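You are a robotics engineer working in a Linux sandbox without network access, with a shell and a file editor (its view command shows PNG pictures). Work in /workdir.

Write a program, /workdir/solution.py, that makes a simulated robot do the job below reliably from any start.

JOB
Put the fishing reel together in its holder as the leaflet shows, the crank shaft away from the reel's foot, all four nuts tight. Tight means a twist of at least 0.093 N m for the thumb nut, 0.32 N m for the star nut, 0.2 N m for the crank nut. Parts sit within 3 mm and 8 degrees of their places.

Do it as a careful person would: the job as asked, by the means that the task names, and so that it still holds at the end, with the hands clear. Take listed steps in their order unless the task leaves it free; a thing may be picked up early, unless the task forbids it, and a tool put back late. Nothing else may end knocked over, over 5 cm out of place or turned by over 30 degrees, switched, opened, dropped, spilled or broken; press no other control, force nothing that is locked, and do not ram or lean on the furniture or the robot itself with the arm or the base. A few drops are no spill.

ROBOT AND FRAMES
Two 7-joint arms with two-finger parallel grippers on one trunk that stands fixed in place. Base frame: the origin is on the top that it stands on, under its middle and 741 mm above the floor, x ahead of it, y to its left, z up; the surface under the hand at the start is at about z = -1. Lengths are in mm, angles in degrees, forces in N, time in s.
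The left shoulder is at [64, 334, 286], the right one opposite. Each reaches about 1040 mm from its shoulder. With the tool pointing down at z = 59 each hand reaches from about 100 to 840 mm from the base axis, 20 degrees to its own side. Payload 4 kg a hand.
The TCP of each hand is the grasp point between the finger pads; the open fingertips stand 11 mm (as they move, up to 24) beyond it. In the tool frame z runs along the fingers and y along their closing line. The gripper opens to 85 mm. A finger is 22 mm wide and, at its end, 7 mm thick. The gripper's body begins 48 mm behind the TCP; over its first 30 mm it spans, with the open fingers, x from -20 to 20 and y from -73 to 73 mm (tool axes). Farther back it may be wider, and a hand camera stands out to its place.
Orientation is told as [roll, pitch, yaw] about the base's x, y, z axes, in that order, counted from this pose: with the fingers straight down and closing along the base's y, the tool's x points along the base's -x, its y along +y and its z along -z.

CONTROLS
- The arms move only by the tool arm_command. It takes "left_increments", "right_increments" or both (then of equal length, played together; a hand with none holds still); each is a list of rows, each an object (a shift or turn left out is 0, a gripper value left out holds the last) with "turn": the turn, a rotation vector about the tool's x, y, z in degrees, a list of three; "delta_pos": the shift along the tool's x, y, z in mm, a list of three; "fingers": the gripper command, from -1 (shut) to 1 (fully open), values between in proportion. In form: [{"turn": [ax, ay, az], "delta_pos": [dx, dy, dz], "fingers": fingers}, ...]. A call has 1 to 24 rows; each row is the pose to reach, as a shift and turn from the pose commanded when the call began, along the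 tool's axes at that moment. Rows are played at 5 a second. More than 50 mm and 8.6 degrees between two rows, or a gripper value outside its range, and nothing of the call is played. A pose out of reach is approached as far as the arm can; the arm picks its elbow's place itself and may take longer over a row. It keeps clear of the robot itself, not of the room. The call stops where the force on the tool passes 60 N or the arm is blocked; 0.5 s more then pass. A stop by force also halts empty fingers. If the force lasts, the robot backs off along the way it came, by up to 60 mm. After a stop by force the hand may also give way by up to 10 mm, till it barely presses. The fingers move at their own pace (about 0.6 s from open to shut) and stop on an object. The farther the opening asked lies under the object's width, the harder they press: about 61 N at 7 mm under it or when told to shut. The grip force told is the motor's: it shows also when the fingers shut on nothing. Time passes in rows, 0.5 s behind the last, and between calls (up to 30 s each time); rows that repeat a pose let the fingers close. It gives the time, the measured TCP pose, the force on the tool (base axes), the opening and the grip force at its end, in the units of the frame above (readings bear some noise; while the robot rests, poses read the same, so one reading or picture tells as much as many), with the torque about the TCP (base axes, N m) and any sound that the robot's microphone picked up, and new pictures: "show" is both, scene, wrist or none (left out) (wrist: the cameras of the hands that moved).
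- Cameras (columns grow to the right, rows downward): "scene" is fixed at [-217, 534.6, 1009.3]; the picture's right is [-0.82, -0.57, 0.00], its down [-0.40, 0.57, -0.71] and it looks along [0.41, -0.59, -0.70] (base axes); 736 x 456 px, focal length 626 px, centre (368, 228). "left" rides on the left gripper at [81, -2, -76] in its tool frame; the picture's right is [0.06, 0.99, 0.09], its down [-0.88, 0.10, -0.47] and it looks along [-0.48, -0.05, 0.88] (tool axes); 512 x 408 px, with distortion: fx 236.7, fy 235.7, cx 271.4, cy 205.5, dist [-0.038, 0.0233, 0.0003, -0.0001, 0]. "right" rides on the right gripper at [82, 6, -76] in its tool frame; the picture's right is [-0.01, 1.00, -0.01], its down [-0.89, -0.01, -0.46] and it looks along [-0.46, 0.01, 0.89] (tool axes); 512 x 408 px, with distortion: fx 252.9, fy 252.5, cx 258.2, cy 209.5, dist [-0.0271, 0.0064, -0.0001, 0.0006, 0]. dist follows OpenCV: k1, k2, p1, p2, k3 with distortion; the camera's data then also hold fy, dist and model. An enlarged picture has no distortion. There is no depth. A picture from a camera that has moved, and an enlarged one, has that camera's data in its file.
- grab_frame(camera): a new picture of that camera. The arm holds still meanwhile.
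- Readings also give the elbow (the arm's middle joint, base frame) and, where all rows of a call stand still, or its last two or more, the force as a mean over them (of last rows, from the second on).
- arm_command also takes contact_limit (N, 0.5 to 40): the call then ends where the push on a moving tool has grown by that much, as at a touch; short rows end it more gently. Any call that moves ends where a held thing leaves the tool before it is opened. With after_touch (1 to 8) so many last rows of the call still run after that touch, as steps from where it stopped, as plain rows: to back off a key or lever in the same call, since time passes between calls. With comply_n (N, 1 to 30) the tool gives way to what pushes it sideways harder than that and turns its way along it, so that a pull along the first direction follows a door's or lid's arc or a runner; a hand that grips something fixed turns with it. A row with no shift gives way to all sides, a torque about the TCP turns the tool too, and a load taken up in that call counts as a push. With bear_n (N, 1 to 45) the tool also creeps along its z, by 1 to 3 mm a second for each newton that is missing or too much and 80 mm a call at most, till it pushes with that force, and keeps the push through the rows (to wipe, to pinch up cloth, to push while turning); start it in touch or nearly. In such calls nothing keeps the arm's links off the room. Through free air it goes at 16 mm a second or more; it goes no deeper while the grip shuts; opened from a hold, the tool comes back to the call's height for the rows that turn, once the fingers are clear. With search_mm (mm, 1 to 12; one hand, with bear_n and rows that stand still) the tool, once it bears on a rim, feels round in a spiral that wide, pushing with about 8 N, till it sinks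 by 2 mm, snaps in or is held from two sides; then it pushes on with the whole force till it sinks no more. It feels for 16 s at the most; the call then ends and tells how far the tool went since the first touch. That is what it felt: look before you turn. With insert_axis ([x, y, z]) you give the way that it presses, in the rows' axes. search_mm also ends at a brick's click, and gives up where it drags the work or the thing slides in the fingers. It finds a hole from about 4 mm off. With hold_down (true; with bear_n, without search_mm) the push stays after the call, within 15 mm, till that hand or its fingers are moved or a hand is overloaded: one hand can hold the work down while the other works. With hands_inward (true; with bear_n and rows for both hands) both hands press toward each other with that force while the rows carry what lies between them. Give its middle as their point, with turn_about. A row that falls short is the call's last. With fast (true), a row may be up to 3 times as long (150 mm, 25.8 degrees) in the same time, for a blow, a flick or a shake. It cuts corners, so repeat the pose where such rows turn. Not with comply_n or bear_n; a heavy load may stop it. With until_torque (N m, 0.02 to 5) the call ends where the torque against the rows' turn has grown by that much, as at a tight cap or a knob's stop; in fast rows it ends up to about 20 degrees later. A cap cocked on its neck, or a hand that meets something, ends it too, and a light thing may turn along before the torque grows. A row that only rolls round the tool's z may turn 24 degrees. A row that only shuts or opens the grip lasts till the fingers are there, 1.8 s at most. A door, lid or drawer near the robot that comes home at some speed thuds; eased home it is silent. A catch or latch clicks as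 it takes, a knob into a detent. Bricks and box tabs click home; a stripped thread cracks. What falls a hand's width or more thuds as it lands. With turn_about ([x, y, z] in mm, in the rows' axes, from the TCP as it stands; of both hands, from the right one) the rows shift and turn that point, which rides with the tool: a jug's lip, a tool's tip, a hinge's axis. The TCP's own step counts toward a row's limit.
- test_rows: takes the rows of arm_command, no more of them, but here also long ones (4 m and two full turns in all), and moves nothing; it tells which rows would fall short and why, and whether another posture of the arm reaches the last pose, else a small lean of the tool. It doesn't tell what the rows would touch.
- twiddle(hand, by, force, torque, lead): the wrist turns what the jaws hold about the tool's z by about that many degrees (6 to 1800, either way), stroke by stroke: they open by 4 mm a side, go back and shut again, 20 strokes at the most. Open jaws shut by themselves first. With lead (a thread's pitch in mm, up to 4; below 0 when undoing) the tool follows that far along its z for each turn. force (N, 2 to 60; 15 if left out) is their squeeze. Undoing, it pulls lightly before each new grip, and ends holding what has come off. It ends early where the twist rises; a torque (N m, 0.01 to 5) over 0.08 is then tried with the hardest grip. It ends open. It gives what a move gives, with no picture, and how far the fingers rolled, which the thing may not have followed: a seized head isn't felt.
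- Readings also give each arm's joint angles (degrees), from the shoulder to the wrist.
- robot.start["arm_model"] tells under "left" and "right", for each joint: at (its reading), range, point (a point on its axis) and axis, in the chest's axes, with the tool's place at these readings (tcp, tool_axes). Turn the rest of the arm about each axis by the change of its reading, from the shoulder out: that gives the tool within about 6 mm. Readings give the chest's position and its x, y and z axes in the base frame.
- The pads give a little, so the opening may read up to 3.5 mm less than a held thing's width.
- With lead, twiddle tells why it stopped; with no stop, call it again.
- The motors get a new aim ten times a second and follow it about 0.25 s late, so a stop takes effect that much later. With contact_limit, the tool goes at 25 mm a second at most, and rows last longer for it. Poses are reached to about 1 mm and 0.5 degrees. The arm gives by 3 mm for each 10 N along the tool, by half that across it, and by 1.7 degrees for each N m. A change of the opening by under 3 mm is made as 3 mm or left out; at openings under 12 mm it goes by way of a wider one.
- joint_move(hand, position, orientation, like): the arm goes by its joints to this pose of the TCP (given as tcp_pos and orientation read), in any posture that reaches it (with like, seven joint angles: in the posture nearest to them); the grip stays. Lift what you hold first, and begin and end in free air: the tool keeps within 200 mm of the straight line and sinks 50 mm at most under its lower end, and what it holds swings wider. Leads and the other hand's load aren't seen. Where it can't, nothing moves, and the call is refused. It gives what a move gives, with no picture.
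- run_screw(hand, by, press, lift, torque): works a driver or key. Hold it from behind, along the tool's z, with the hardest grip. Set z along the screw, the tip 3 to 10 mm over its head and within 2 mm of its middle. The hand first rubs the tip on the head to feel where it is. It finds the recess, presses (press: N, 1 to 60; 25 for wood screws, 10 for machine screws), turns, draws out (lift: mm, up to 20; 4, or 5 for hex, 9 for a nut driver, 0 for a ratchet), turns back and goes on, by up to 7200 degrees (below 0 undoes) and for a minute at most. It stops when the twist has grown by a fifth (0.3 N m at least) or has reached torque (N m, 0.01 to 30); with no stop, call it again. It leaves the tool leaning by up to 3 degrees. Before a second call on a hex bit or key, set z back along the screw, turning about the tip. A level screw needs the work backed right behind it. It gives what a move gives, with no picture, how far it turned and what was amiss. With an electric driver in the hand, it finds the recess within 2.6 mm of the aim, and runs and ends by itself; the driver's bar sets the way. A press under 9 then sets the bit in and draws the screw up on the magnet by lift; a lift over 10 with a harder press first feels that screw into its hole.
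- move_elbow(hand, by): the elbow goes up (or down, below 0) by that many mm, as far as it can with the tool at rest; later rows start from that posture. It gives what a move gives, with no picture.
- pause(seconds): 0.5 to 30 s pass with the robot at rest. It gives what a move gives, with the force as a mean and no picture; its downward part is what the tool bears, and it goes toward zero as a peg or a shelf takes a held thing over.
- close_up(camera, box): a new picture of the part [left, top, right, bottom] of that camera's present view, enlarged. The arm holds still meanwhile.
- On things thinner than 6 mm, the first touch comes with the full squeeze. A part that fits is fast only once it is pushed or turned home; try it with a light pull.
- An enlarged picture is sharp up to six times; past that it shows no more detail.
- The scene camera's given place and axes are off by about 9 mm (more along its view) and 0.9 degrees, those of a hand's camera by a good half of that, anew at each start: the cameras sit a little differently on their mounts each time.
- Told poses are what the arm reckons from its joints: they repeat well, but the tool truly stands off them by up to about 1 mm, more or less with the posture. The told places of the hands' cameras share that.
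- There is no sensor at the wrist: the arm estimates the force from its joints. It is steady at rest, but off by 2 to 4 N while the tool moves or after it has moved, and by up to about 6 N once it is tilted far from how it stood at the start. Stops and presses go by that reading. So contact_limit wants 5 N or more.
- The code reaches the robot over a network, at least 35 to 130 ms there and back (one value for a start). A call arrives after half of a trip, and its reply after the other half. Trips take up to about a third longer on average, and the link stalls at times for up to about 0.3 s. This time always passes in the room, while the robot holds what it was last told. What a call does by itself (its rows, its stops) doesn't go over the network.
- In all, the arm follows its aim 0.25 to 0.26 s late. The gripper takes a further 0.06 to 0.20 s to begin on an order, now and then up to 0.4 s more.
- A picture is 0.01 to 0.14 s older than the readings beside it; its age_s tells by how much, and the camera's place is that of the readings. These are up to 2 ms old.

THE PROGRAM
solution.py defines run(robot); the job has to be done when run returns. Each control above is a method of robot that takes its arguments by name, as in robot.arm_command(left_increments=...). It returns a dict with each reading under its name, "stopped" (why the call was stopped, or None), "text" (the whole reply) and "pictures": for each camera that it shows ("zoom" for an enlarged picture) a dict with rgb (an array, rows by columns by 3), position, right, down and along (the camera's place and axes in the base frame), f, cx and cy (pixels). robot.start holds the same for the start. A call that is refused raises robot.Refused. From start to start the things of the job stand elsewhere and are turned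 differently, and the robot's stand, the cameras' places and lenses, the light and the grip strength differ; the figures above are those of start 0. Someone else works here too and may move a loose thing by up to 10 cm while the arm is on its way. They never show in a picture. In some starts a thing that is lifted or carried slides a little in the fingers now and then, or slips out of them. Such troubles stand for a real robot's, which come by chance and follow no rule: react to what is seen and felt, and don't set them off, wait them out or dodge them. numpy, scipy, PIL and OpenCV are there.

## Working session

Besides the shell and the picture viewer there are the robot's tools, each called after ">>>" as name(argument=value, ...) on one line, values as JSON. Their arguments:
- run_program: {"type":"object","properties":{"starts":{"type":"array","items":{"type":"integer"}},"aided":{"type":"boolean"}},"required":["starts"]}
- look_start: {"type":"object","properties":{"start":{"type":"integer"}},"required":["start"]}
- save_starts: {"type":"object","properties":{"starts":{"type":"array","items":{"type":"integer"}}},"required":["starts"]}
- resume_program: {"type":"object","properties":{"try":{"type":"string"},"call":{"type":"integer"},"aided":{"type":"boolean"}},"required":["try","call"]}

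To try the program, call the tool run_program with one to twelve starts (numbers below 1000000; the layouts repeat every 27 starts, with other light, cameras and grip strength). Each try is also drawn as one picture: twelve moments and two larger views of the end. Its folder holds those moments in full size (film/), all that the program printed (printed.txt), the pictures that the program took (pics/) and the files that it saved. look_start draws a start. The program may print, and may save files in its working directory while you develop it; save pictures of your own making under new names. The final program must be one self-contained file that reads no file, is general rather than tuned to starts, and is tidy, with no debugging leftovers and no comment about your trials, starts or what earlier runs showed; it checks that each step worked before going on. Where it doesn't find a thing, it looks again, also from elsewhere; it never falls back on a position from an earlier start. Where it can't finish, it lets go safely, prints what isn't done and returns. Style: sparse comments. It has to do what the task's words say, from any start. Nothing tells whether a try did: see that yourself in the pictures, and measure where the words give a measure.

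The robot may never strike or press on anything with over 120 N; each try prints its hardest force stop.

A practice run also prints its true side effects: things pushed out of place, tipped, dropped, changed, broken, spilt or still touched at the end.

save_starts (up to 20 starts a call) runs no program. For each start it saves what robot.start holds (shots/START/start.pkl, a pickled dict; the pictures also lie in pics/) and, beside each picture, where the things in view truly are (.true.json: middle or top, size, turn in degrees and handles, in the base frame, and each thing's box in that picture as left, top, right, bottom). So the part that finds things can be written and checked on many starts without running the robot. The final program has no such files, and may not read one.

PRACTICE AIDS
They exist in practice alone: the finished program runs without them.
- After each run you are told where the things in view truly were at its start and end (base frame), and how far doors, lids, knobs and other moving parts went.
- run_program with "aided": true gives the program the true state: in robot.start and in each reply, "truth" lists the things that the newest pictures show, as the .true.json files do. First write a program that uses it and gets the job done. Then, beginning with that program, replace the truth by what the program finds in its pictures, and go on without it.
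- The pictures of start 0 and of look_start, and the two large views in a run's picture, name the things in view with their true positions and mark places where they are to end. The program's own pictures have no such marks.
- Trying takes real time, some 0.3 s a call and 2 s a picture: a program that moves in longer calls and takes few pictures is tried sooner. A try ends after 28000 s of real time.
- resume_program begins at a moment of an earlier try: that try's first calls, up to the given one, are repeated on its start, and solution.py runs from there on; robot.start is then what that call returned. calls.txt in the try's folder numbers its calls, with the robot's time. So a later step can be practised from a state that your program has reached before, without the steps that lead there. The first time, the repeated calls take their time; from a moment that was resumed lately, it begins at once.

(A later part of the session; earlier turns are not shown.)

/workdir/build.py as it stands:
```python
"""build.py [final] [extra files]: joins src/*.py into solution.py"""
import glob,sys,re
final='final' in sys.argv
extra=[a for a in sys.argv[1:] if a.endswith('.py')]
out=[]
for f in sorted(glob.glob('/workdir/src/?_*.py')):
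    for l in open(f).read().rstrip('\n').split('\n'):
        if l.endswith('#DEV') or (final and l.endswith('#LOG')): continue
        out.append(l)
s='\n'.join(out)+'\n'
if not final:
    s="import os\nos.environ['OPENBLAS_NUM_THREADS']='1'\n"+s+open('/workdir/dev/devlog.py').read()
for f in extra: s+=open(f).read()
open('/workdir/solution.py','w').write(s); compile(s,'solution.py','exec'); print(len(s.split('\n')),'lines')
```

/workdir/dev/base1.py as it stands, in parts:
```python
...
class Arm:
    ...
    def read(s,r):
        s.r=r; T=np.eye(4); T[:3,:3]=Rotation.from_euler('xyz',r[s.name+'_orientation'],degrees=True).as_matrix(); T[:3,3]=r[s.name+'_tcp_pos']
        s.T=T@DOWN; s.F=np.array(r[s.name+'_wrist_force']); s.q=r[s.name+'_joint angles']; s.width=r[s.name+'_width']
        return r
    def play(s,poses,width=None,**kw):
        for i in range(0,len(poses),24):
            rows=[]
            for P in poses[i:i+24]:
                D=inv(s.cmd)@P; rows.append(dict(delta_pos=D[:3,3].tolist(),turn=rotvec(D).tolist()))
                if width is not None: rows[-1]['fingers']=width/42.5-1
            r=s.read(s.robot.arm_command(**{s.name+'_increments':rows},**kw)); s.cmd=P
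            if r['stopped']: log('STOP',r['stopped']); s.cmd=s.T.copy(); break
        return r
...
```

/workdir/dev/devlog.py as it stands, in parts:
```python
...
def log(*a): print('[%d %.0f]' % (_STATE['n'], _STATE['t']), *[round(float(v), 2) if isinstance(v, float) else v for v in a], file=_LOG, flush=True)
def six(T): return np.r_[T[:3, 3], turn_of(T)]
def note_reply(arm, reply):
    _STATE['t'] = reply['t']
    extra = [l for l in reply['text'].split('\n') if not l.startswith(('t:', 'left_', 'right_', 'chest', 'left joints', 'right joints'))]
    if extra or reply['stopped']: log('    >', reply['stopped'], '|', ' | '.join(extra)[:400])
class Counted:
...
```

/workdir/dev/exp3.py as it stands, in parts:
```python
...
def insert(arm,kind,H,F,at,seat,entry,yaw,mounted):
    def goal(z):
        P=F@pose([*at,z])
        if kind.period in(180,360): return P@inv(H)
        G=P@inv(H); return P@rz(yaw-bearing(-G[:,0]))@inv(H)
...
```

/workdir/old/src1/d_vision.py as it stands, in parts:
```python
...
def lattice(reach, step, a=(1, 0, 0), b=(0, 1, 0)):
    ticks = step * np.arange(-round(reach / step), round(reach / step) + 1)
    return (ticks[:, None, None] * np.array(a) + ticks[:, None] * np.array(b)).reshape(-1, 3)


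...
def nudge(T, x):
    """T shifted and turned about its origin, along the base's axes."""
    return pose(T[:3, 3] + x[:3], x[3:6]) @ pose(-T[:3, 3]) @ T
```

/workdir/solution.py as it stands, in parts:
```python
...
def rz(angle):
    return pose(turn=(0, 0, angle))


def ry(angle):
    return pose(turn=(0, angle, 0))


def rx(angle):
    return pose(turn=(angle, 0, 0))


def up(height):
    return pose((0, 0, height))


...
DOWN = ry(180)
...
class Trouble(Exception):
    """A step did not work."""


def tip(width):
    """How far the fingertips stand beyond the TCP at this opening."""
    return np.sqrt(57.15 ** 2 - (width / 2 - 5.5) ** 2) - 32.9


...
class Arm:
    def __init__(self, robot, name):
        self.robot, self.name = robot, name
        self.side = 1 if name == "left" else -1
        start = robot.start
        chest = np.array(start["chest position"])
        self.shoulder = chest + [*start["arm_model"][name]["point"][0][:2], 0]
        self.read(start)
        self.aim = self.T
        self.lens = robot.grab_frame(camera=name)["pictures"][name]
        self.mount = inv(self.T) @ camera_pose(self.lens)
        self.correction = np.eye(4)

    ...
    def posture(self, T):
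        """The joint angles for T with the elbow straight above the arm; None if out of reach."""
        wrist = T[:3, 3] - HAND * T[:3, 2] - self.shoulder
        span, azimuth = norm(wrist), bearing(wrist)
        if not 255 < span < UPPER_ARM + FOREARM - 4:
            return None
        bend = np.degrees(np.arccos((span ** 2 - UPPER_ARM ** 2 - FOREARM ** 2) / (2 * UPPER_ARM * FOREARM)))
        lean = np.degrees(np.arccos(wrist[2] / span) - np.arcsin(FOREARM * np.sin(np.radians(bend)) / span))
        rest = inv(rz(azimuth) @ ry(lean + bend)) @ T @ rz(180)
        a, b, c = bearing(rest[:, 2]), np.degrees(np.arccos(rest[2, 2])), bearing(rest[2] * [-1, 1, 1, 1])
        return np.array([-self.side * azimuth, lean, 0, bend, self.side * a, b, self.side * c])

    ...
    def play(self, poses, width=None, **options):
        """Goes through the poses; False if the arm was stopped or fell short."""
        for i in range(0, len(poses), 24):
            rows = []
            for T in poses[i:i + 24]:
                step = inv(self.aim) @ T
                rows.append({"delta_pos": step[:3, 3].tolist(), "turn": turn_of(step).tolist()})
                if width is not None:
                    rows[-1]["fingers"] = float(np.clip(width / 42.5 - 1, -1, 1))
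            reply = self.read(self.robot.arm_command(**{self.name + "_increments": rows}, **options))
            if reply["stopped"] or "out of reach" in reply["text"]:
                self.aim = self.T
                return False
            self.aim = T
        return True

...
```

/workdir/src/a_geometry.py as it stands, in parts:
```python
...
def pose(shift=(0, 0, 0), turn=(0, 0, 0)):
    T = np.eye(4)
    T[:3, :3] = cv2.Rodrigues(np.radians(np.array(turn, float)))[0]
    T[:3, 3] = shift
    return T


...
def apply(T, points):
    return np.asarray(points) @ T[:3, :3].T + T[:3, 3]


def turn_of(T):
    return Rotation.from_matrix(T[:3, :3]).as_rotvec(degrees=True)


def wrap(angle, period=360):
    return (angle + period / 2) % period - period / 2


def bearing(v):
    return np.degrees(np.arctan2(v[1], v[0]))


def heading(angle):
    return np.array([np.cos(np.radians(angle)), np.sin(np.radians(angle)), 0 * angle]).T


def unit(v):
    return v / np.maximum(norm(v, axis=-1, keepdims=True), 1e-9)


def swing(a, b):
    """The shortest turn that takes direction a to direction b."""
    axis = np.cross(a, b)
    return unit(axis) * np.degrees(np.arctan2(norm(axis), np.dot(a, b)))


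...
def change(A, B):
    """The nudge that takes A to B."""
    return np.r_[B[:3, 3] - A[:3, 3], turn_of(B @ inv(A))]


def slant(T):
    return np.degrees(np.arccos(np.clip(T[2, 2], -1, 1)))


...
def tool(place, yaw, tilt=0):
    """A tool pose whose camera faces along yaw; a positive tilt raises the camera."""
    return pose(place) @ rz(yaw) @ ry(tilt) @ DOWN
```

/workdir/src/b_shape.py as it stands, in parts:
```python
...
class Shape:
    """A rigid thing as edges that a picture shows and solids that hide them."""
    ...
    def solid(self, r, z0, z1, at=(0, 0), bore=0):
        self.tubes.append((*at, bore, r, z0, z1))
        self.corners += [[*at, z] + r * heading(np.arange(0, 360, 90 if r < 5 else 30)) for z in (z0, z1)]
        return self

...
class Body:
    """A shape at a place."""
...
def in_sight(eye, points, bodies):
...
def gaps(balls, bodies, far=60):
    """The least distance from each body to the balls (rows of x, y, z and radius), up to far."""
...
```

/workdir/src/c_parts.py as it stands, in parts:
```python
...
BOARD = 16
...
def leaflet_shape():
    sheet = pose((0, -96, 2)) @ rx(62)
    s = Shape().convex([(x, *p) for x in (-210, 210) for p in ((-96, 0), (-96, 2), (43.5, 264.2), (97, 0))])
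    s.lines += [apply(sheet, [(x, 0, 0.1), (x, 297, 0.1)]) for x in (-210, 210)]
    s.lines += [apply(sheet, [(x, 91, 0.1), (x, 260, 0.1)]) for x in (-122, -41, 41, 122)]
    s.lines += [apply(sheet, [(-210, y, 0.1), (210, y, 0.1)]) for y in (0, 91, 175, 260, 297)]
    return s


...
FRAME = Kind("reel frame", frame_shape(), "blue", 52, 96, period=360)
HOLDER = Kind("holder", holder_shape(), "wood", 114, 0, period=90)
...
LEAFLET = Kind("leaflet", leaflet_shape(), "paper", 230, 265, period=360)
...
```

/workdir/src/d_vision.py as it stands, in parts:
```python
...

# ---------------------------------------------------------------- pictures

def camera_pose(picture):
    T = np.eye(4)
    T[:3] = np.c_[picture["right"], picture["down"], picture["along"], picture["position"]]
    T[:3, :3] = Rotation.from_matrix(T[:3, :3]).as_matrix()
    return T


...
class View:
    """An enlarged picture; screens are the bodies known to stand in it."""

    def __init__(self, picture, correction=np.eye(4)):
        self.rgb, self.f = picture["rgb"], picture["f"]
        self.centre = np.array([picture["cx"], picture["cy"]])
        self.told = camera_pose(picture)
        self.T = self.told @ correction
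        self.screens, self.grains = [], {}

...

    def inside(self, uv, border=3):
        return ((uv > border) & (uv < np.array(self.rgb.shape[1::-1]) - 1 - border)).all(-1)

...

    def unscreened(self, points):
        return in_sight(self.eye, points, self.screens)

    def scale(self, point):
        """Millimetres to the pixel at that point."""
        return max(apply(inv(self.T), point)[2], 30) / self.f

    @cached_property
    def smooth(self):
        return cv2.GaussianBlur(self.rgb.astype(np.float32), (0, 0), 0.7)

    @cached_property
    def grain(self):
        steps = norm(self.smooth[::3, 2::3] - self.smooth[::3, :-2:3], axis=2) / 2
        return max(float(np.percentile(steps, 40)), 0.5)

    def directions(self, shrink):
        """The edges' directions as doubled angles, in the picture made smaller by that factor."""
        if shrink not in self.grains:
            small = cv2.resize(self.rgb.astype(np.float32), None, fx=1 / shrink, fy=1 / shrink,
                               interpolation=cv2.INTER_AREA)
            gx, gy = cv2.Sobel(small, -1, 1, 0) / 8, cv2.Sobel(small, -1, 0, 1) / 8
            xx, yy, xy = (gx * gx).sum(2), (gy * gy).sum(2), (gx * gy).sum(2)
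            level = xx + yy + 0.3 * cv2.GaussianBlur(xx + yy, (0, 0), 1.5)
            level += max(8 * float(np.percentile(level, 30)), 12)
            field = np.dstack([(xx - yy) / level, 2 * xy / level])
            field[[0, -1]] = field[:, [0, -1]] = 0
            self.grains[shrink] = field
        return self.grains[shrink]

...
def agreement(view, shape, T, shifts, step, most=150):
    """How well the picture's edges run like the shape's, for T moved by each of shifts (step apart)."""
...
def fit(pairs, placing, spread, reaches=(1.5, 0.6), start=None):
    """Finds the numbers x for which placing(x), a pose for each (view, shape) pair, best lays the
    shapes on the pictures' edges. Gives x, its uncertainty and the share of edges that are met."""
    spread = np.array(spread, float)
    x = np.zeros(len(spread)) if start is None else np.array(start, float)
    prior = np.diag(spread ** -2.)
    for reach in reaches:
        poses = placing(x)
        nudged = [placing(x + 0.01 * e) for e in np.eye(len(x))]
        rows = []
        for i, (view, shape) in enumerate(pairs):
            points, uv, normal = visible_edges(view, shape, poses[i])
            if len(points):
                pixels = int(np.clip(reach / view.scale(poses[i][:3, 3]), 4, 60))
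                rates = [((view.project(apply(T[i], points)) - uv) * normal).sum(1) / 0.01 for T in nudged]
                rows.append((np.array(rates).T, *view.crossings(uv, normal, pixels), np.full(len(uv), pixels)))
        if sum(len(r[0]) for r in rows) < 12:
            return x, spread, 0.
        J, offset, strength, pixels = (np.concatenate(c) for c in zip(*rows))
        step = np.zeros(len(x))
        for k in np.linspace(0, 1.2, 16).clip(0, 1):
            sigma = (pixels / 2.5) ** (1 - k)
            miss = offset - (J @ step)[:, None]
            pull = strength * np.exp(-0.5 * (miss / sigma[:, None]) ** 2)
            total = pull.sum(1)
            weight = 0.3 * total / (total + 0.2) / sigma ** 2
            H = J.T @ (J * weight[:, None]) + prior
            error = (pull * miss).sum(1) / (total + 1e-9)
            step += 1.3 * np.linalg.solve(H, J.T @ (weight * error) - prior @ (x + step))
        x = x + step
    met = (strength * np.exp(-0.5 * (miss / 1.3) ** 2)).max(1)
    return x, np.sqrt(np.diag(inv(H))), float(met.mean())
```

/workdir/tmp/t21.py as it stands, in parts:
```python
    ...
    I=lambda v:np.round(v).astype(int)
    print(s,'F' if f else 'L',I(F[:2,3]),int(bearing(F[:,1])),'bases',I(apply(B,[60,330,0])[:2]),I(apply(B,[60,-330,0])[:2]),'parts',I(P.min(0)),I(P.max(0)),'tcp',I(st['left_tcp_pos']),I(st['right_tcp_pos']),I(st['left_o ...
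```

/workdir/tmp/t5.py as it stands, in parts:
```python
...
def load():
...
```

View /workdir/tmp/s.png

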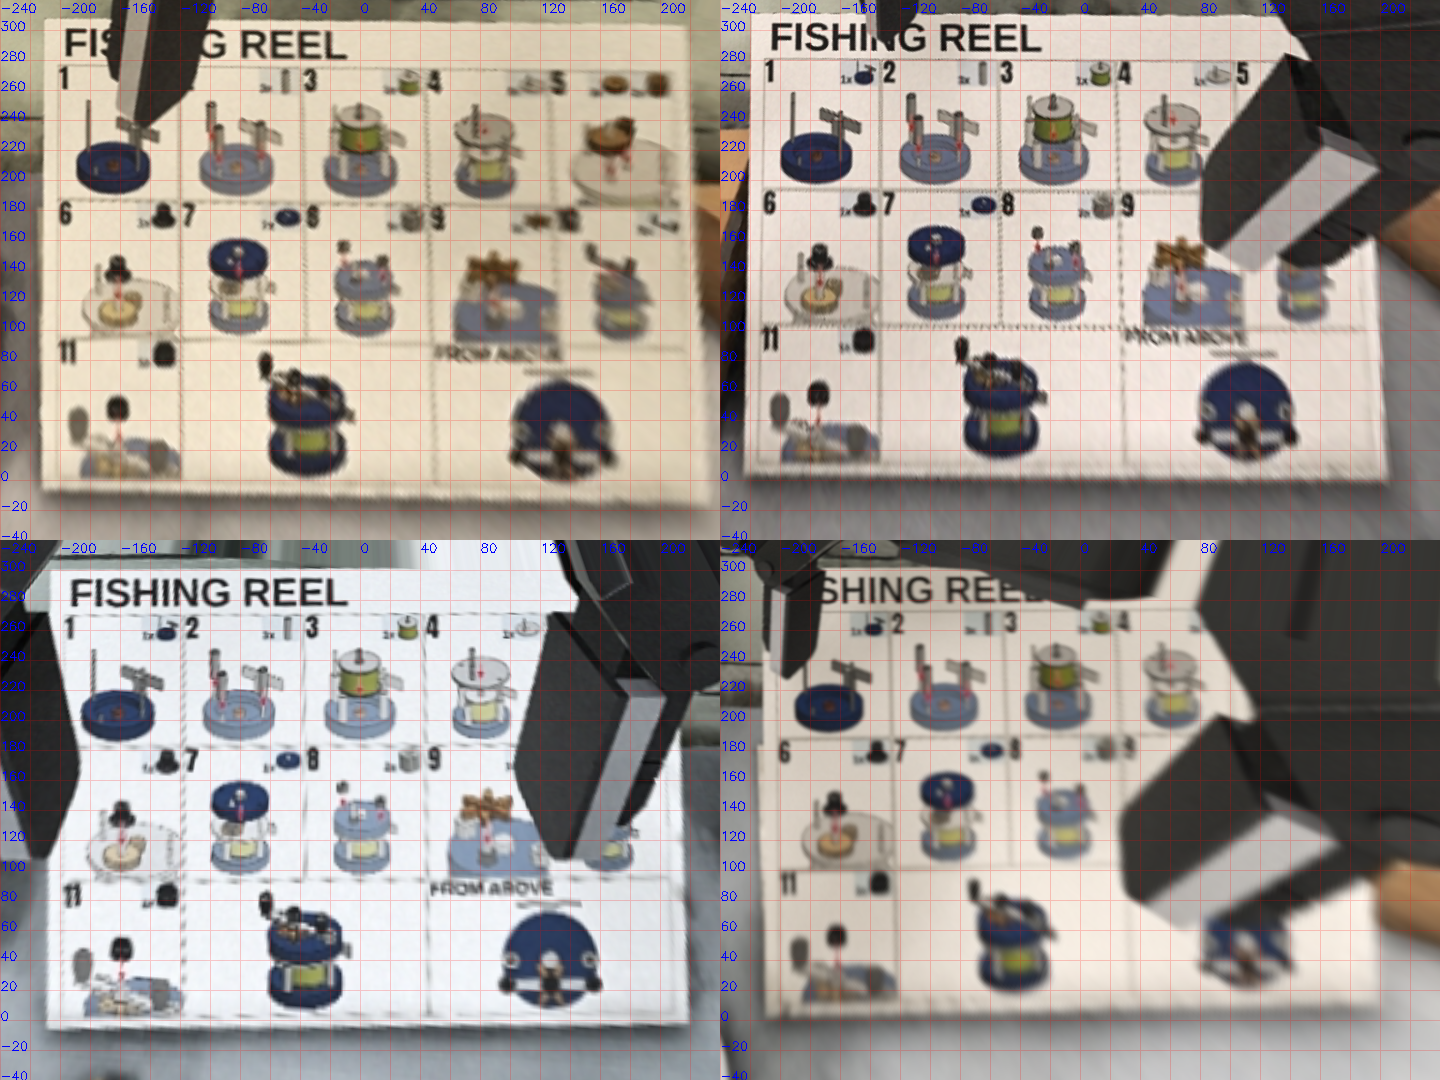

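```bash
cd /workdir && python3 - <<'E'
p='src/c_parts.py'; s=open(p).read()
s=s.replace("rx(62)","rx(61)").replace("(43.5, 264.2)","(49.4, 264.3)").replace("297","300").replace("(x, 91, 0.1), (x, 260, 0.1)","(x, 95, 0.1), (x, 271, 0.1)").replace("(0, 91, 175, 260, 300)","(0, 95, 183, 271, 300)")
s+='''

class Thing(Body):
    def __init__(self, kind, T):
        super().__init__(kind.shape, T)
        self.kind = kind
'''
open(p,'w').write(s)
p='src/d_vision.py'; s=open(p).read()
s=s.replace("def __init__(self, picture, correction=np.eye(4)):","def __init__(self, picture, correction=np.eye(4), cast=1):")
s=s.replace("self.screens, self.grains = [], {}","self.cast, self.screens, self.fields = cast, [], {}").replace("self.grains","self.fields")
s=s.replace('''    def inside(self''','''    def on_level(self, uv, z):
        ray = self.T[:3, :3] @ np.r_[(uv - self.centre) / self.f, 1]
        return self.eye + ray * (z - self.eye[2]) / min(ray[2], -0.01)

    def inside(self''')
s=s.replace('''    def directions(self''','''    @cached_property
    def colours(self):
        r, g, b = (cv2.blur(self.rgb, (3, 3)) / self.cast + 6).transpose(2, 0, 1)
        return {"blue": (b > 1.35 * r) & (b > 1.15 * g), "green": (g > 1.3 * b) & (g > 0.99 * r),
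                "brown": (r > 1.25 * b) & (r > 1.03 * g)}

    def directions(self''')
open(p,'w').write(s)
E
cat > src/e_arm.py <<'E'
from d_vision import *  #DEV


# ---------------------------------------------------------------- the arms

UPPER_ARM, FOREARM, HAND = 421, 314, 309
OPEN = 85


class Trouble(Exception):
    """A step did not work."""


def tip(width):
    """How far the fingertips stand beyond the TCP at this opening."""
    return np.sqrt(57.15 ** 2 - (width / 2 - 5.5) ** 2) - 32.9


def finger_boxes(width):
    end, near = tip(width), width / 2
    finger = ((11, 0, 6.6, -37.4, 0), (8, 6, 14, -45, -6), (19, 0, 31, -60, -39), (19, 0, min(44, 73 - near), -72, -55))
    return [(-x, x, *sorted((side * (near + y0), side * (near + y1))), end + z0, end + z1)
            for x, y0, y1, z0, z1 in finger for side in (1, -1)] + [(-20, 20, -73, 73, -100, -48)]


@lru_cache(maxsize=64)
def finger_shape(width):
    s, end = Shape(), tip(width)
    for box in finger_boxes(width):
        s.box(*box, edges=False)
    for side in (1, -1):
        inner, seam, outer = (side * (width / 2 + y) for y in (0, 1.5, 6.6))
        s.lines += [((x, y, end - 36), (x, y, end - 6)) for x, y in ((11, seam), (11, outer), (-11, inner))]
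        s.lines += 3 * [((11, seam, end - z), (11, outer, end - z)) for z in (37.4, 3.8)]
    return s


@lru_cache(maxsize=64)
def hand_balls(width):
    """The hand as balls in the tool's frame, with a margin that grows away from the fingertips."""
    balls = [(0, 0, z, 40) for z in range(-135, -HAND, -35)] + [(0, 0, -HAND, 50)]
    for box in finger_boxes(width) + [(-56, -30, -17, 17, -121, -77), (33, 78, -46, 46, -164, -139)]:
        spans = np.reshape(box, (3, 2))
        r = np.diff(spans).min() / 2
        inner = [np.linspace(a + r, b - r, int((b - a - 2 * r) / (1.7 * r) + 1.9)) for a, b in spans]
        balls += [*product(*inner, [r]), *product(*spans, [0])]
    balls = np.array(balls)
    balls[:, 3] += 0.5 + 0.035 * (tip(width) - balls[:, 2])
    return balls


def link(a, b, radius):
    return Body(Shape().solid(radius, -radius, norm(b - a) + radius), pose(a, swing(Z, unit(b - a + 0.01))))


class Arm:
    def __init__(self, robot, name):
        self.robot, self.name = robot, name
        self.side = 1 if name == "left" else -1
        start = robot.start
        self.shoulder = start["chest position"] + start["arm_model"][name]["point"][0] * FLAT
        self.read(start)
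        self.aim = self.T
        self.lens = robot.grab_frame(camera=name)["pictures"][name]
        self.mount = inv(self.T) @ camera_pose(self.lens)
        self.correction = np.eye(4)
        self.balance(self.lens["rgb"].reshape(-1, 3))
        self.load = None

    def balance(self, greys):
        greys = greys[greys.sum(1) >= np.percentile(greys.sum(1), 35)] + 1.
        self.cast = np.median(greys / greys.mean(1, keepdims=True), axis=0)

    def read(self, reply):
        turn = Rotation.from_euler("xyz", reply[self.name + "_orientation"], degrees=True)
        self.T = pose(reply[self.name + "_tcp_pos"], turn.as_rotvec(degrees=True)) @ DOWN
        self.force = np.array(reply[self.name + "_wrist_force"])
        self.twist = reply[self.name + "_torque"][2]
        self.elbow = np.array(reply[self.name + "_elbow"])
        self.width = reply[self.name + "_width"]
        note_reply(self, reply)  #LOG
        return reply

    def wrist(self, T):
        return T[:3, 3] - HAND * T[:3, 2] - self.shoulder

    def strain(self, T):
        """How near the joints come to their ends at T, from 0 (nowhere) to 1 (out of reach) and more."""
        wrist = self.wrist(T)
        span, azimuth = norm(wrist), bearing(wrist)
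        if not 252 < span < UPPER_ARM + FOREARM - 4:
            return 2
        bend = np.degrees(np.arccos((span ** 2 - UPPER_ARM ** 2 - FOREARM ** 2) / (2 * UPPER_ARM * FOREARM)))
        lean = np.degrees(np.arccos(wrist[2] / span) - np.arcsin(FOREARM * np.sin(np.radians(bend)) / span))
        rest = (rz(azimuth) @ ry(lean + bend)).T @ T
        return max(abs(azimuth) / 160, abs(span - 491) / 240, abs(bearing(rest[:, 2])) / 100,
                   abs(slant(rest) - 64) / 50, abs(bearing(rest[2] * [1, -1, 1, 1])) / 165)

    def coordinates(self, T):
        """Azimuth and radius of the wrist, height of the TCP, and the tool's lean and yaw against the arm."""
        wrist = self.wrist(T)
        local = rz(-bearing(wrist)) @ T
        lean = swing(-Z, local[:3, 2])
        yaw = wrap(bearing((pose(turn=-lean) @ local)[:, 0]))
        return np.r_[bearing(wrist), norm(wrist[:2]), T[2, 3], lean, yaw]

    def placed(self, c):
        """The pose with these coordinates, its radius kept within reach."""
        T = rz(c[0]) @ pose(turn=c[3:6]) @ rz(c[6] + 180) @ DOWN
        rise = c[2] - HAND * T[2, 2] - self.shoulder[2]
        radius = np.clip(c[1], *np.sqrt((np.array([258, 724]) ** 2 - rise ** 2).clip(0)))
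        T[:3, 3] = self.shoulder + radius * heading(c[0]) + rise * Z + HAND * T[:3, 2]
        return T

    def path(self, stops, step):
        poses = []
        for a, b in zip(stops, stops[1:]):
            probe = [self.placed(c) for c in np.linspace(a, b, 9)]
            moves = np.array([change(A, B) for A, B in zip(probe, probe[1:])])
            count = 8 * max(norm(moves[:, :3], axis=1).max() / step, norm(moves[:, 3:], axis=1).max() / 8.2)
            poses += [self.placed(c) for c in np.linspace(a, b, int(count + 0.99) + 1)[1:]]
        return poses

    def balls(self, poses, width, load=None):
        balls = np.vstack([hand_balls(width), [*apply(self.mount @ self.correction, -16 * Z), 26]])
        if load:
            balls = np.vstack([balls, np.insert(apply(load.T, load.shape.skin), 3, 0, axis=1)])
        return np.vstack([np.c_[apply(T, balls[:, :3]), balls[:, 3]] for T in poses])

    def links(self):
        wrist, palm = self.shoulder + self.wrist(self.T), apply(self.T, -110 * Z)
        return [link(self.shoulder, self.elbow, 62), link(self.elbow, wrist, 58), link(wrist, palm, 48),
                Body(Shape().box(-58, 108, -75, 75, -165, 24), self.T)]

    def play(self, poses, width=None, **options):
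        """Goes through the poses; False if the arm was stopped or fell short."""
        for i in range(0, len(poses), 24):
            rows = []
            for T in poses[i:i + 24]:
                step = inv(self.aim) @ T
                rows.append({"delta_pos": step[:3, 3].tolist(), "turn": turn_of(step).tolist()})
                if width is not None:
                    rows[-1]["fingers"] = float(np.clip(2 * width / OPEN - 1, -1, 1))
            reply = self.read(self.robot.arm_command(**{self.name + "_increments": rows}, **options))
            if reply["stopped"] or "out of reach" in reply["text"]:
                self.aim = self.T
                return False
            self.aim = T
        return True

    def line(self, goal, step=12, width=None, rest=False, **options):
        move = change(self.aim, goal)
        count = int(max(norm(move[:3]) / step, norm(move[3:]) / 8.2)) + 1
        poses = [nudge(self.aim, move * (k + 1) / count) for k in range(count)]
        arrived = self.play(poses + 2 * rest * [goal], width, **options)
        if arrived and rest:
            self.aim = nudge(self.aim, 0.4 * change(self.aim, self.T))
        return arrived

    def roll(self, angle, step=23.5, **options):
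        count = int(abs(angle) / step) + 1
        return self.play([self.aim @ rz(angle * (k + 1) / count) for k in range(count)], **options)

    def grip(self, width):
        self.play(2 * [self.aim], width)

    def camera(self, T):
        return T @ self.mount @ self.correction

    def pixels(self, T, points):
        local = apply(inv(self.camera(T)), points)
        return [self.lens["cx"], self.lens["cy"]] + self.lens["f"] * local[..., :2] / np.maximum(local[..., 2:], 20)

    def enlarge(self, u=0, v=0, half=np.inf):
        rows, columns = self.lens["rgb"].shape[:2]
        half = int(np.clip(half, rows / 12, rows / 2))
        wide = int(half * columns / rows)
        u, v = int(np.clip(u, wide, columns - wide)), int(np.clip(v, half, rows - half))
        reply = self.robot.close_up(camera=self.name, box=[u - wide, v - half, u + wide, v + half])
        view = View(reply["pictures"]["zoom"], self.correction, self.cast)
        view.tool = view.told @ inv(self.mount)
        view.screens.append(Body(finger_shape(self.width), view.tool))
        return view

    def look(self, point, radius):
        depth = max(apply(inv(self.camera(self.T)), point)[2], 20)
        return self.enlarge(*self.pixels(self.T, point), self.lens["f"] * radius / depth)
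E
cat > src/f_bench.py <<'E'
from e_arm import *  #DEV


# ---------------------------------------------------------------- moving about the bench

LOOKOUT = 370
MAST = Shape().solid(56, -15, 50).solid(44, 50, 92).box(-118, 70, -28, 28, 88, 112).solid(20, 100, 1200, (-8, 0))
COLUMN = Shape().solid(48, -300, 60).box(-52, 52, -52, 52, -300, -282)
WALL = Shape().box(-1200, 1200, 110, 1500, 0, 1200)


class Bench:
    """What is known to stand on the bench, and safe ways for the arms among it."""

    def __init__(self, robot):
        self.robot = robot
        self.arms = [Arm(robot, "left"), Arm(robot, "right")]
        self.table = -4
        self.trunk = [Body(MAST, np.eye(4))] + [Body(COLUMN, pose(arm.shoulder)) for arm in self.arms]
        self.holder = self.leaflet = self.frame = None
        self.reel, self.loose, self.cartons = [], [], []
        self.cruise = LOOKOUT - 25

    def other(self, arm):
        return self.arms[arm is self.arms[0]]

    def bodies(self, without=None):
        known = self.trunk + self.loose + [Thing(part.kind, self.frame @ part.T) for part in self.reel]
        known += [self.leaflet, Body(WALL, self.leaflet.T)] if self.leaflet else []
        return [body for body in known + [self.holder] if body and body is not without]

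    def obstacles(self, without=None):
        return self.bodies(without) + self.cartons

    def look(self, arm, point, radius, without=None):
        view = arm.look(point, radius)
        view.screens += self.bodies(without) + self.other(arm).links()
        return view

    def route(self, arm, goal, width):
        """The lowest way to the goal that keeps well clear of everything."""
        a, b = arm.coordinates(arm.aim), arm.coordinates(goal)
        bodies = self.obstacles() + self.other(arm).links()
        ends = [arm.balls([T], width, arm.load) for T in (arm.aim, goal)]
        wanted = np.minimum(gaps(np.vstack(ends), bodies) - 2, 20)
        hang = max(c[2] - (balls[:, 2] - balls[:, 3]).min() for c, balls in zip((a, b), ends))
        lowest = max(a[2], b[2], self.table + self.cruise + hang)
        ways = []
        for radius, rise in product((None, 300, 190), (0, 35, 70, 120, 190, 290)):
            height = min(lowest + rise, max(lowest, 420))
            stops = [np.r_[c[0], r or c[1], height, c[3:]] for c, r in ((a, None), (a, radius), (b, radius), (b, None))]
            poses = arm.path([a, *stops, b], 30 if arm.load else 42)
            lack = (wanted - gaps(arm.balls(poses + [goal], width, arm.load), bodies, 25)).max()
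            lack = max(lack, 0) + 10 * any(arm.strain(T) > max(1.03, arm.strain(arm.aim)) for T in poses)
            if lack == 0:
                return poses
            ways.append((lack, poses))
        lack, poses = min(ways, key=lambda way: way[0])
        log('  tight route', lack)  #LOG
        if lack > 18:
            raise Trouble("no free way for the %s arm" % arm.name)
        return poses

    def travel(self, arm, goal, width=None):
        poses = self.route(arm, goal, arm.width if width is None else width)
        # The elbow swings out as the tool turns, so near the wall it is raised again every few rows.
        cramped = self.leaflet and self.leaflet.local(arm.shoulder)[1] > -340
        batch = 6 if cramped else 20
        for i in range(0, len(poses), batch):
            if i == 0 and norm(change(arm.aim, poses[0])[:3]) > 48:
                arm.line(poses[0], 30)
            if not arm.play(poses[i:i + batch], width):
                raise Trouble("the %s arm was held up on its way" % arm.name)
            if cramped and self.leaflet.local(arm.elbow)[1] > -130 and self.elbow_out(arm) > 70:
                arm.read(self.robot.move_elbow(hand=arm.name, by=300))
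                arm.aim = arm.T
        if not arm.line(goal, width=width, rest=True):
            raise Trouble("the %s arm did not arrive" % arm.name)

    @staticmethod
    def elbow_out(arm):
        return abs((arm.elbow - arm.shoulder) @ heading(bearing(arm.wrist(arm.T)) + 90))

    def park(self, arm, point):
        """Keeps this arm folded up, away from the point and from the reel."""
        def nearness(T):
            return -min(norm((T[:3, 3] - point)[:2]), 400) - min(norm((T - self.frame)[:2, 3]), 450) / 2

        now, bodies = arm.coordinates(arm.aim), self.obstacles()
        spots = [arm.placed([arm.side * azimuth, 235, 410, 0, 0, 0, 0]) for azimuth in range(-45, 151, 15)]
        spots = [T for T in spots if gaps(arm.balls([T], OPEN), bodies).min() > 30]
        best = min(spots, key=lambda T: nearness(T) + abs(bearing(arm.wrist(T)) - now[0]) / 4)
        if abs(now[1] - 235) + abs(now[2] - 410) > 10 or nearness(arm.aim) > nearness(best) + 30:
            self.travel(arm, best, OPEN)

    def send(self, arm, goal, width=None):
        """Makes room for the arm and takes it to the goal."""
        self.park(self.other(arm), goal[:3, 3])
        self.travel(arm, goal, width)
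E
cat > src/g_finding.py <<'E'
from f_bench import *  #DEV


# ---------------------------------------------------------------- finding things

def best_match(views, shapes, poses, reach, step):
    """The score and pose at which the shapes agree best with the views, within reach of any of the poses."""
    shifts, best = lattice(reach, step), (-1, None)
    for T in poses:
        scores = np.mean([agreement(view, shape, T, shifts, step) for view in views for shape in shapes], axis=0)
        if scores.max() > best[0]:
            best = float(scores.max()), pose(shifts[scores.argmax()]) @ T
    return best


def refine(views, shapes, T, spread, reaches=(1.5, 0.7, 0.5)):
    pairs = list(product(views, shapes))
    x, quality = fit(pairs, lambda x: len(pairs) * [nudge(T, x)], spread, reaches)
    return quality, nudge(T, x)


class Finder(Bench):
    def __init__(self, robot):
        super().__init__(robot)
        self.overviews = []

    def overview(self, arm):
        view = arm.enlarge()
        view.screens += self.trunk + self.other(arm).links()
        self.overviews.append(view)
        return view

    def find_frame(self):
        for arm in self.arms:
            arm.line(up(max(LOOKOUT - arm.aim[2, 3], 0)) @ arm.aim, 30, OPEN, rest=True)
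        for radius, yaw, inward in ((None, None, 0), (240, 0, 0), (240, 0, 30), (240, 0, -50)):
            sightings = []
            for arm in self.arms:
                if radius:
                    azimuth = arm.coordinates(arm.aim)[0] - arm.side * inward
                    self.travel(arm, arm.placed([np.clip(azimuth, -60, 60), radius, LOOKOUT, 0, 0, 0, yaw]))
                wide = self.overview(arm)
                _, _, stats, middles = cv2.connectedComponentsWithStats(wide.colours["blue"].astype(np.uint8))
                for i in 1 + np.argsort(-stats[1:, 4])[:4]:
                    spot = wide.on_level(middles[i], self.table + BOARD + 12) - 12 * Z
                    if stats[i, 4] > 150 and norm(spot) < 900:
                        view, shapes = arm.look(spot + 20 * Z, 130), [FRAME.shape, HOLDER.shape]
                        _, T = best_match([view], shapes, [pose(spot) @ rz(a) for a in range(0, 90, 5)], 32, 4)
                        _, T = refine([view], shapes, T, (8, 8, 10, 0.5, 0.5, 4), (7, 4, 2))
                        for a in range(0, 360, 90):
                            sightings.append(refine([view], shapes[:1], T @ rz(a), (3, 3, 4, 0.7, 0.7, 2), (3, 2)))
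                        log('  frame?', arm.name, spot, [round(s[0], 2) for s in sightings[-4:]])  #LOG
            quality, T = max(sightings, key=lambda sighting: sighting[0], default=(0, None))
            if quality > 0.42:
                self.frame = pose(T[:3, 3] * FLAT + (self.table + BOARD) * Z) @ rz(bearing(T[:, 0]))
                self.reel, self.holder = [Thing(FRAME, np.eye(4))], Thing(HOLDER, self.frame)
                return
        raise Trouble("the reel frame was not found")

    def find_leaflet(self):
        views = self.overviews + [View(self.robot.grab_frame(camera="scene")["pictures"]["scene"])]
        around = [self.frame @ rz(a) @ pose((0, 330, -BOARD)) for a in range(0, 360, 3)]
        score, T = best_match(views, [LEAFLET.shape], around, 128, 8)
        quality, T = refine(views, [LEAFLET.shape], T, (10, 10, 1, 0.01, 0.01, 3), (12, 8))
        log('  leaflet', score, quality, six(inv(self.frame) @ T))  #LOG
        self.leaflet = Thing(LEAFLET, T)

    def calibrate(self, arm):
        """Measures how the camera truly sits on the hand, from pictures of the frame and of the fingers."""
        centre, views = self.frame[:3, 3], []
        middle = arm.coordinates(tool(centre + 140 * Z, 0))
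        turn = 1 if arm.coordinates(arm.aim)[6] > 0 else -1
        for out, rise, yaw in ((0, 80, 130), (0, 0, 130), (0, 0, 45), (0, 0, -45), (0, 0, -130), (55, 0, -80), (-55, 0, -80)):
            c = np.r_[middle[0], min(middle[1], 640) + out, middle[2] + rise, 0, 0, 0, turn * yaw]
            c[2] += max(0, 230 - c[1])
            self.send(arm, arm.placed(c), OPEN)
            views.append(arm.look(centre + 30 * Z, 95))
            self.overview(arm)
            self.cruise = 0
        self.cruise = LOOKOUT - 25
        arm.grip(18)
        close = arm.look(apply(arm.T, (8, 0, 3)), 22)
        close.screens = []

        def placing(x):
            error, frame = inv(pose(x[6:9], x[9:])), nudge(self.frame, x)
            return [view.told @ error @ inv(view.told) @ (close.tool if view is close else frame)
                    for view in views + 3 * [close]]

        pairs = [(view, FRAME.shape) for view in views]
        x, _ = fit(pairs, placing, (10, 10, 0.5, 0.1, 0.1, 3, 6, 6, 8, 0.6, 0.6, 0.6), (20, 16, 12, 8, 5, 3, 2, 1))
        pairs += 3 * [(close, finger_shape(arm.width))]
        x, quality = fit(pairs, placing, (10, 10, 5, 0.1, 0.1, 3, 6, 6, 8, 0.6, 0.6, 0.6), (5, 3, 2, 1, 1), x)
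        log('  calibrated', arm.name, x, quality)  #LOG
        keep('cal', dict(arm=arm.name, views=views, close=close, width=arm.width, frame=self.frame))  #LOG
        arm.correction, self.frame = pose(x[6:9], x[9:]), nudge(self.frame, x)
        self.table = self.frame[2, 3] - BOARD
        self.holder.T = pose(self.frame[:3, 3]) @ rz(bearing(self.frame[:, 0]))

    def lookouts(self, targets):
        """Poses high over the bench, each with the targets that its camera would show well."""
        bodies, found = self.bodies(), []
        for arm, azimuth, radius, yaw in product(self.arms, range(-140, 141, 20), (220, 360, 500), range(-100, 101, 50)):
            T = arm.placed([azimuth, radius, self.table + LOOKOUT, 0, 0, 0, yaw])
            if arm.side * azimuth >= -80 and gaps(arm.balls([T], OPEN), bodies).min() > 45:
                found.append((arm, T, self.shown(arm, T, targets, bodies)))
        return found

    @staticmethod
    def shown(arm, T, targets, bodies):
        eye, uv = arm.camera(T)[:3, 3], arm.pixels(T, targets)
        good = ((uv > 22) & (uv < np.array(arm.lens["rgb"].shape[1::-1]) - 22)).all(1)
        good &= unit(eye - targets)[:, 2] > 0.72
        good[good] = in_sight(eye, targets[good], bodies + [Body(finger_shape(70), T), Body(finger_shape(OPEN), T)])
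        return good
E
python3 - <<'E'
p='/workdir/src/d_vision.py'; s=open(p).read()
s=s.replace("return x, spread, 0.","return x, 0.").replace("return x, np.sqrt(np.diag(inv(H))), float(met.mean())","return x, float(met.mean())").replace("Gives x, its uncertainty and","Gives x and")
open(p,'w').write(s)
p='/workdir/dev/devlog.py'; s=open(p).read()
s=s.replace("    if extra or reply['stopped']: log('    >', reply['stopped'], '|', ' | '.join(extra)[:400])","    arm.joints = np.array(reply[arm.name + '_joint angles']); arm.reply = reply\n    if extra or reply['stopped']: log('    >', ' | '.join(extra).replace('the force on the tool changed by as much as was asked; the commanded pose now lies on the row\\'s line, as far along as the tool got', 'TOUCH')[:300])")
s+='''
def plain(o):
    if isinstance(o, View): return dict(_='view', rgb=o.rgb, f=o.f, centre=o.centre, told=o.told, T=o.T, cast=o.cast, tool=getattr(o, 'tool', None), screens=plain(o.screens))
    if isinstance(o, Thing): return dict(_='thing', name=o.kind.name, T=o.T)
    if isinstance(o, Body): return dict(_='body', T=o.T, shape={k: v for k, v in vars(o.shape).items() if k in ('tubes', 'blocks', 'corners')})
    if isinstance(o, dict): return {k: plain(v) for k, v in o.items()}
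    if isinstance(o, (list, tuple)): return [plain(v) for v in o]
    return o
KEEP = False
def keep(tag, o):
    if KEEP: pickle.dump((tag, plain(o)), open('kept.pkl', 'ab'))
'''
open(p,'w').write(s)
E
cat > dev/exp4.py <<'E'
KEEP=True
NAMES={'pillar':'spacer pillar','spool':'line spool','crank':'double crank','block':'spool block'}
def run(robot):
    robot=Counted(robot); TR={}
    def note():
        for t in _STATE['truth']: TR[(t['name'],tuple(t['centre']))]=t
    _STATE['truth']=robot.start['truth']; note()
    b=Finder(robot); t0=time.process_time()
    b.find_frame(); log('frame',six(b.frame),time.process_time()-t0); b.find_leaflet(); log('cpu',time.process_time()-t0)
    keep('first',dict(views=b.overviews,frame=b.frame))
    for arm in b.arms: b.calibrate(arm); note()
    log('frame',six(b.frame),time.process_time()-t0,[(t['centre'],t['yaw']) for t in TR.values() if t['name']=='reel frame'])
    targets=apply(b.holder.T,lattice(550,50)-(BOARD-10)*Z); loc=b.holder.local(targets)
    targets=targets[(loc[:,1]>-330)&(b.leaflet.local(targets)[:,1]<-40)]
    L=b.lookouts(targets); need=np.ones(len(targets),bool); last=b.arms[1]; log('lookouts',len(L),len(targets),time.process_time()-t0)
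    for k in range(5):
        arm,T,seen=max(L,key=lambda l:(l[2]&need).sum()*(1.25 if l[0] is last else 1))
        log('stand',arm.name,arm.coordinates(T),(seen&need).sum(),need.sum())
        if (seen&need).sum()<4: break
        last=arm; b.send(arm,T,OPEN); w=b.overview(arm); note()
        uv=arm.pixels(arm.T,targets[seen]); tiles=[]
        for u,v in product((100,256,412),(80,204,328)):
            if (abs(uv-[u,v])<[85,68]).all(1).any():
                tiles.append(arm.enlarge(u,v,80)); tiles[-1].screens+=b.bodies()+b.other(arm).links(); note()
        close=[]
        for t in list(TR.values()):
            if t['size'][0]<155 and b.shown(arm,arm.T,np.array([t['centre']]),b.trunk)[0] and 'frame' not in t['name']:
                close.append((t,b.look(arm,np.array(t['centre']),norm(t['size'])/2+5)))
        keep('stand',dict(arm=arm.name,wide=w,tiles=tiles,close=close)); need&=~seen
    keep('end',dict(truth=list(TR.values()),frame=b.frame,leaflet=b.leaflet.T,overviews=b.overviews,corr=[a.correction for a in b.arms],mount=[a.mount for a in b.arms]))
E
python3 build.py dev/exp4.py
```

```text
1011 lines
```

>>> run_program(starts=[4,19], aided=true)

```text
start 4: the program ran to its end; ended at 121 s after 171 calls; force stops 0; side effects: none; picture: runs/015_start4/film.png
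truly, at the start (base frame, mm): spacer pillar middle [419.0, -200.0, -3.0], turned -93.0 degrees; spacer pillar middle [184.0, -247.0, 11.0], turned -176.0 degrees; spacer pillar middle [317.0, -305.0, 11.0], turned -21.0 degrees; line spool middle [471.0, -244.0, 26.0], turned 24.0 degrees; bridge plate middle [136.0, 53.0, 23.0], turned 88.0 degrees; small gear middle [226.0, 9.0, -3.0], turned -68.0 degrees; large gear middle [394.0, -395.0, -4.0], turned 75.0 degrees; drag collar middle [384.0, -480.0, 1.0], turned 1.0 degrees; gear cover middle [267.0, -526.0, 5.0], turned -96.0 degrees; double crank middle [444.0, -556.0, 7.0], turned -79.0 degrees; thumb nut middle [233.0, -55.0, -2.0], turned -90.0 degrees; thumb nut middle [145.0, -326.0, -2.0], turned 160.0 degrees; star nut middle [347.0, -363.0, -3.0], turned -31.0 degrees; crank nut middle [355.0, -121.0, 0.0], turned -95.0 degrees; fishing line carton middle [610.0, -702.0, 141.0], turned -12.0 degrees; spool block middle [410.0, -22.0, 4.0], turned -72.0 degrees
truly, at the end (base frame, mm): spacer pillar middle [419.0, -200.0, -3.0], turned -93.0 degrees; spacer pillar middle [184.0, -247.0, 11.0], turned -176.0 degrees; spacer pillar middle [317.0, -305.0, 11.0], turned -21.0 degrees; line spool middle [471.0, -244.0, 26.0], turned 24.0 degrees; bridge plate middle [136.0, 53.0, 23.0], turned 88.0 degrees; small gear middle [226.0, 9.0, -3.0], turned -68.0 degrees; large gear middle [394.0, -395.0, -4.0], turned 75.0 degrees; drag collar middle [384.0, -480.0, 1.0], turned 1.0 degrees; gear cover middle [267.0, -526.0, 5.0], turned -96.0 degrees; double crank middle [444.0, -556.0, 7.0], turned -79.0 degrees; thumb nut middle [233.0, -55.0, -2.0], turned -90.0 degrees; thumb nut middle [145.0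, -326.0, -2.0], turned 160.0 degrees; star nut middle [347.0, -363.0, -3.0], turned -31.0 degrees; crank nut middle [355.0, -121.0, 0.0], turned -95.0 degrees; spool block middle [410.0, -22.0, 4.0], turned -72.0 degrees; leaflet middle [658.0, -216.0, 124.0], turned -90.0 degrees

start 19: the program crashed; ended at 24 s after 24 calls; force stops 0; side effects: none; picture: runs/015_start19/film.png
truly, at the start (base frame, mm): spacer pillar middle [330.0, 345.0, 18.0], turned 24.0 degrees; spacer pillar middle [434.0, 50.0, 18.0], turned 172.0 degrees; spacer pillar middle [361.0, -75.0, 18.0], turned 67.0 degrees; line spool middle [523.0, 83.0, 33.0], turned -48.0 degrees; bridge plate middle [500.0, 367.0, 30.0], turned 159.0 degrees; small gear middle [407.0, 186.0, 4.0], turned 20.0 degrees; large gear middle [292.0, -238.0, 3.0], turned -36.0 degrees; drag collar middle [180.0, -141.0, 8.0], turned 94.0 degrees; gear cover middle [62.0, 189.0, 12.0], turned 120.0 degrees; double crank middle [211.0, -26.0, 14.0], turned 28.0 degrees; thumb nut middle [433.0, -12.0, 5.0], turned -23.0 degrees; thumb nut middle [348.0, 385.0, 5.0], turned 36.0 degrees; star nut middle [265.0, 261.0, 4.0], turned -151.0 degrees; crank nut middle [188.0, 76.0, 7.0], turned 75.0 degrees; leaflet middle [595.0, -95.0, 131.0], turned -137.0 degrees; spool block middle [591.0, 195.0, 11.0], turned -125.0 degrees
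truly, at the end (base frame, mm): spacer pillar middle [330.0, 345.0, 18.0], turned 24.0 degrees; spacer pillar middle [434.0, 50.0, 18.0], turned 172.0 degrees; spacer pillar middle [361.0, -75.0, 18.0], turned 67.0 degrees; line spool middle [523.0, 83.0, 33.0], turned -48.0 degrees; bridge plate middle [500.0, 367.0, 30.0], turned 159.0 degrees; small gear middle [407.0, 186.0, 4.0], turned 20.0 degrees; large gear middle [292.0, -238.0, 3.0], turned -36.0 degrees; drag collar middle [180.0, -141.0, 8.0], turned 94.0 degrees; gear cover middle [62.0, 189.0, 12.0], turned 120.0 degrees; double crank middle [211.0, -26.0, 14.0], turned 28.0 degrees; thumb nut middle [433.0, -12.0, 5.0], turned -23.0 degrees; thumb nut middle [348.0, 385.0, 5.0], turned 36.0 degrees; star nut middle [265.0, 261.0, 4.0], turned -151.0 degrees; crank nut middle [188.0, 76.0, 7.0], turned 75.0 degrees; reel frame middle [324.0, 99.0, 62.0], turned -137.0 degrees; spool block middle [591.0, 195.0, 11.0], turned -125.0 degrees
solution.py:509: RuntimeWarning: divide by zero encountered in divide
  found = cv2.remap(view.directions(shrink), u / w, v / w, cv2.INTER_LINEAR)
Traceback (most recent call last):
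  File "solution.py", line 991, in run
    for arm in b.arms: b.calibrate(arm); note()
                       ~~~~~~~~~~~^^^^^
  File "solution.py", line 904, in calibrate
    self.send(arm, arm.placed(c), OPEN)
    ~~~~~~~~~^^^^^^^^^^^^^^^^^^^^^^^^^^
  File "solution.py", line 829, in send
    self.travel(arm, goal, width)
    ~~~~~~~~~~~^^^^^^^^^^^^^^^^^^
  File "solution.py", line 803, in travel
    raise Trouble("the %s arm was held up on its way" % arm.name)
<run_path>.Trouble: the left arm was held up on its way
```

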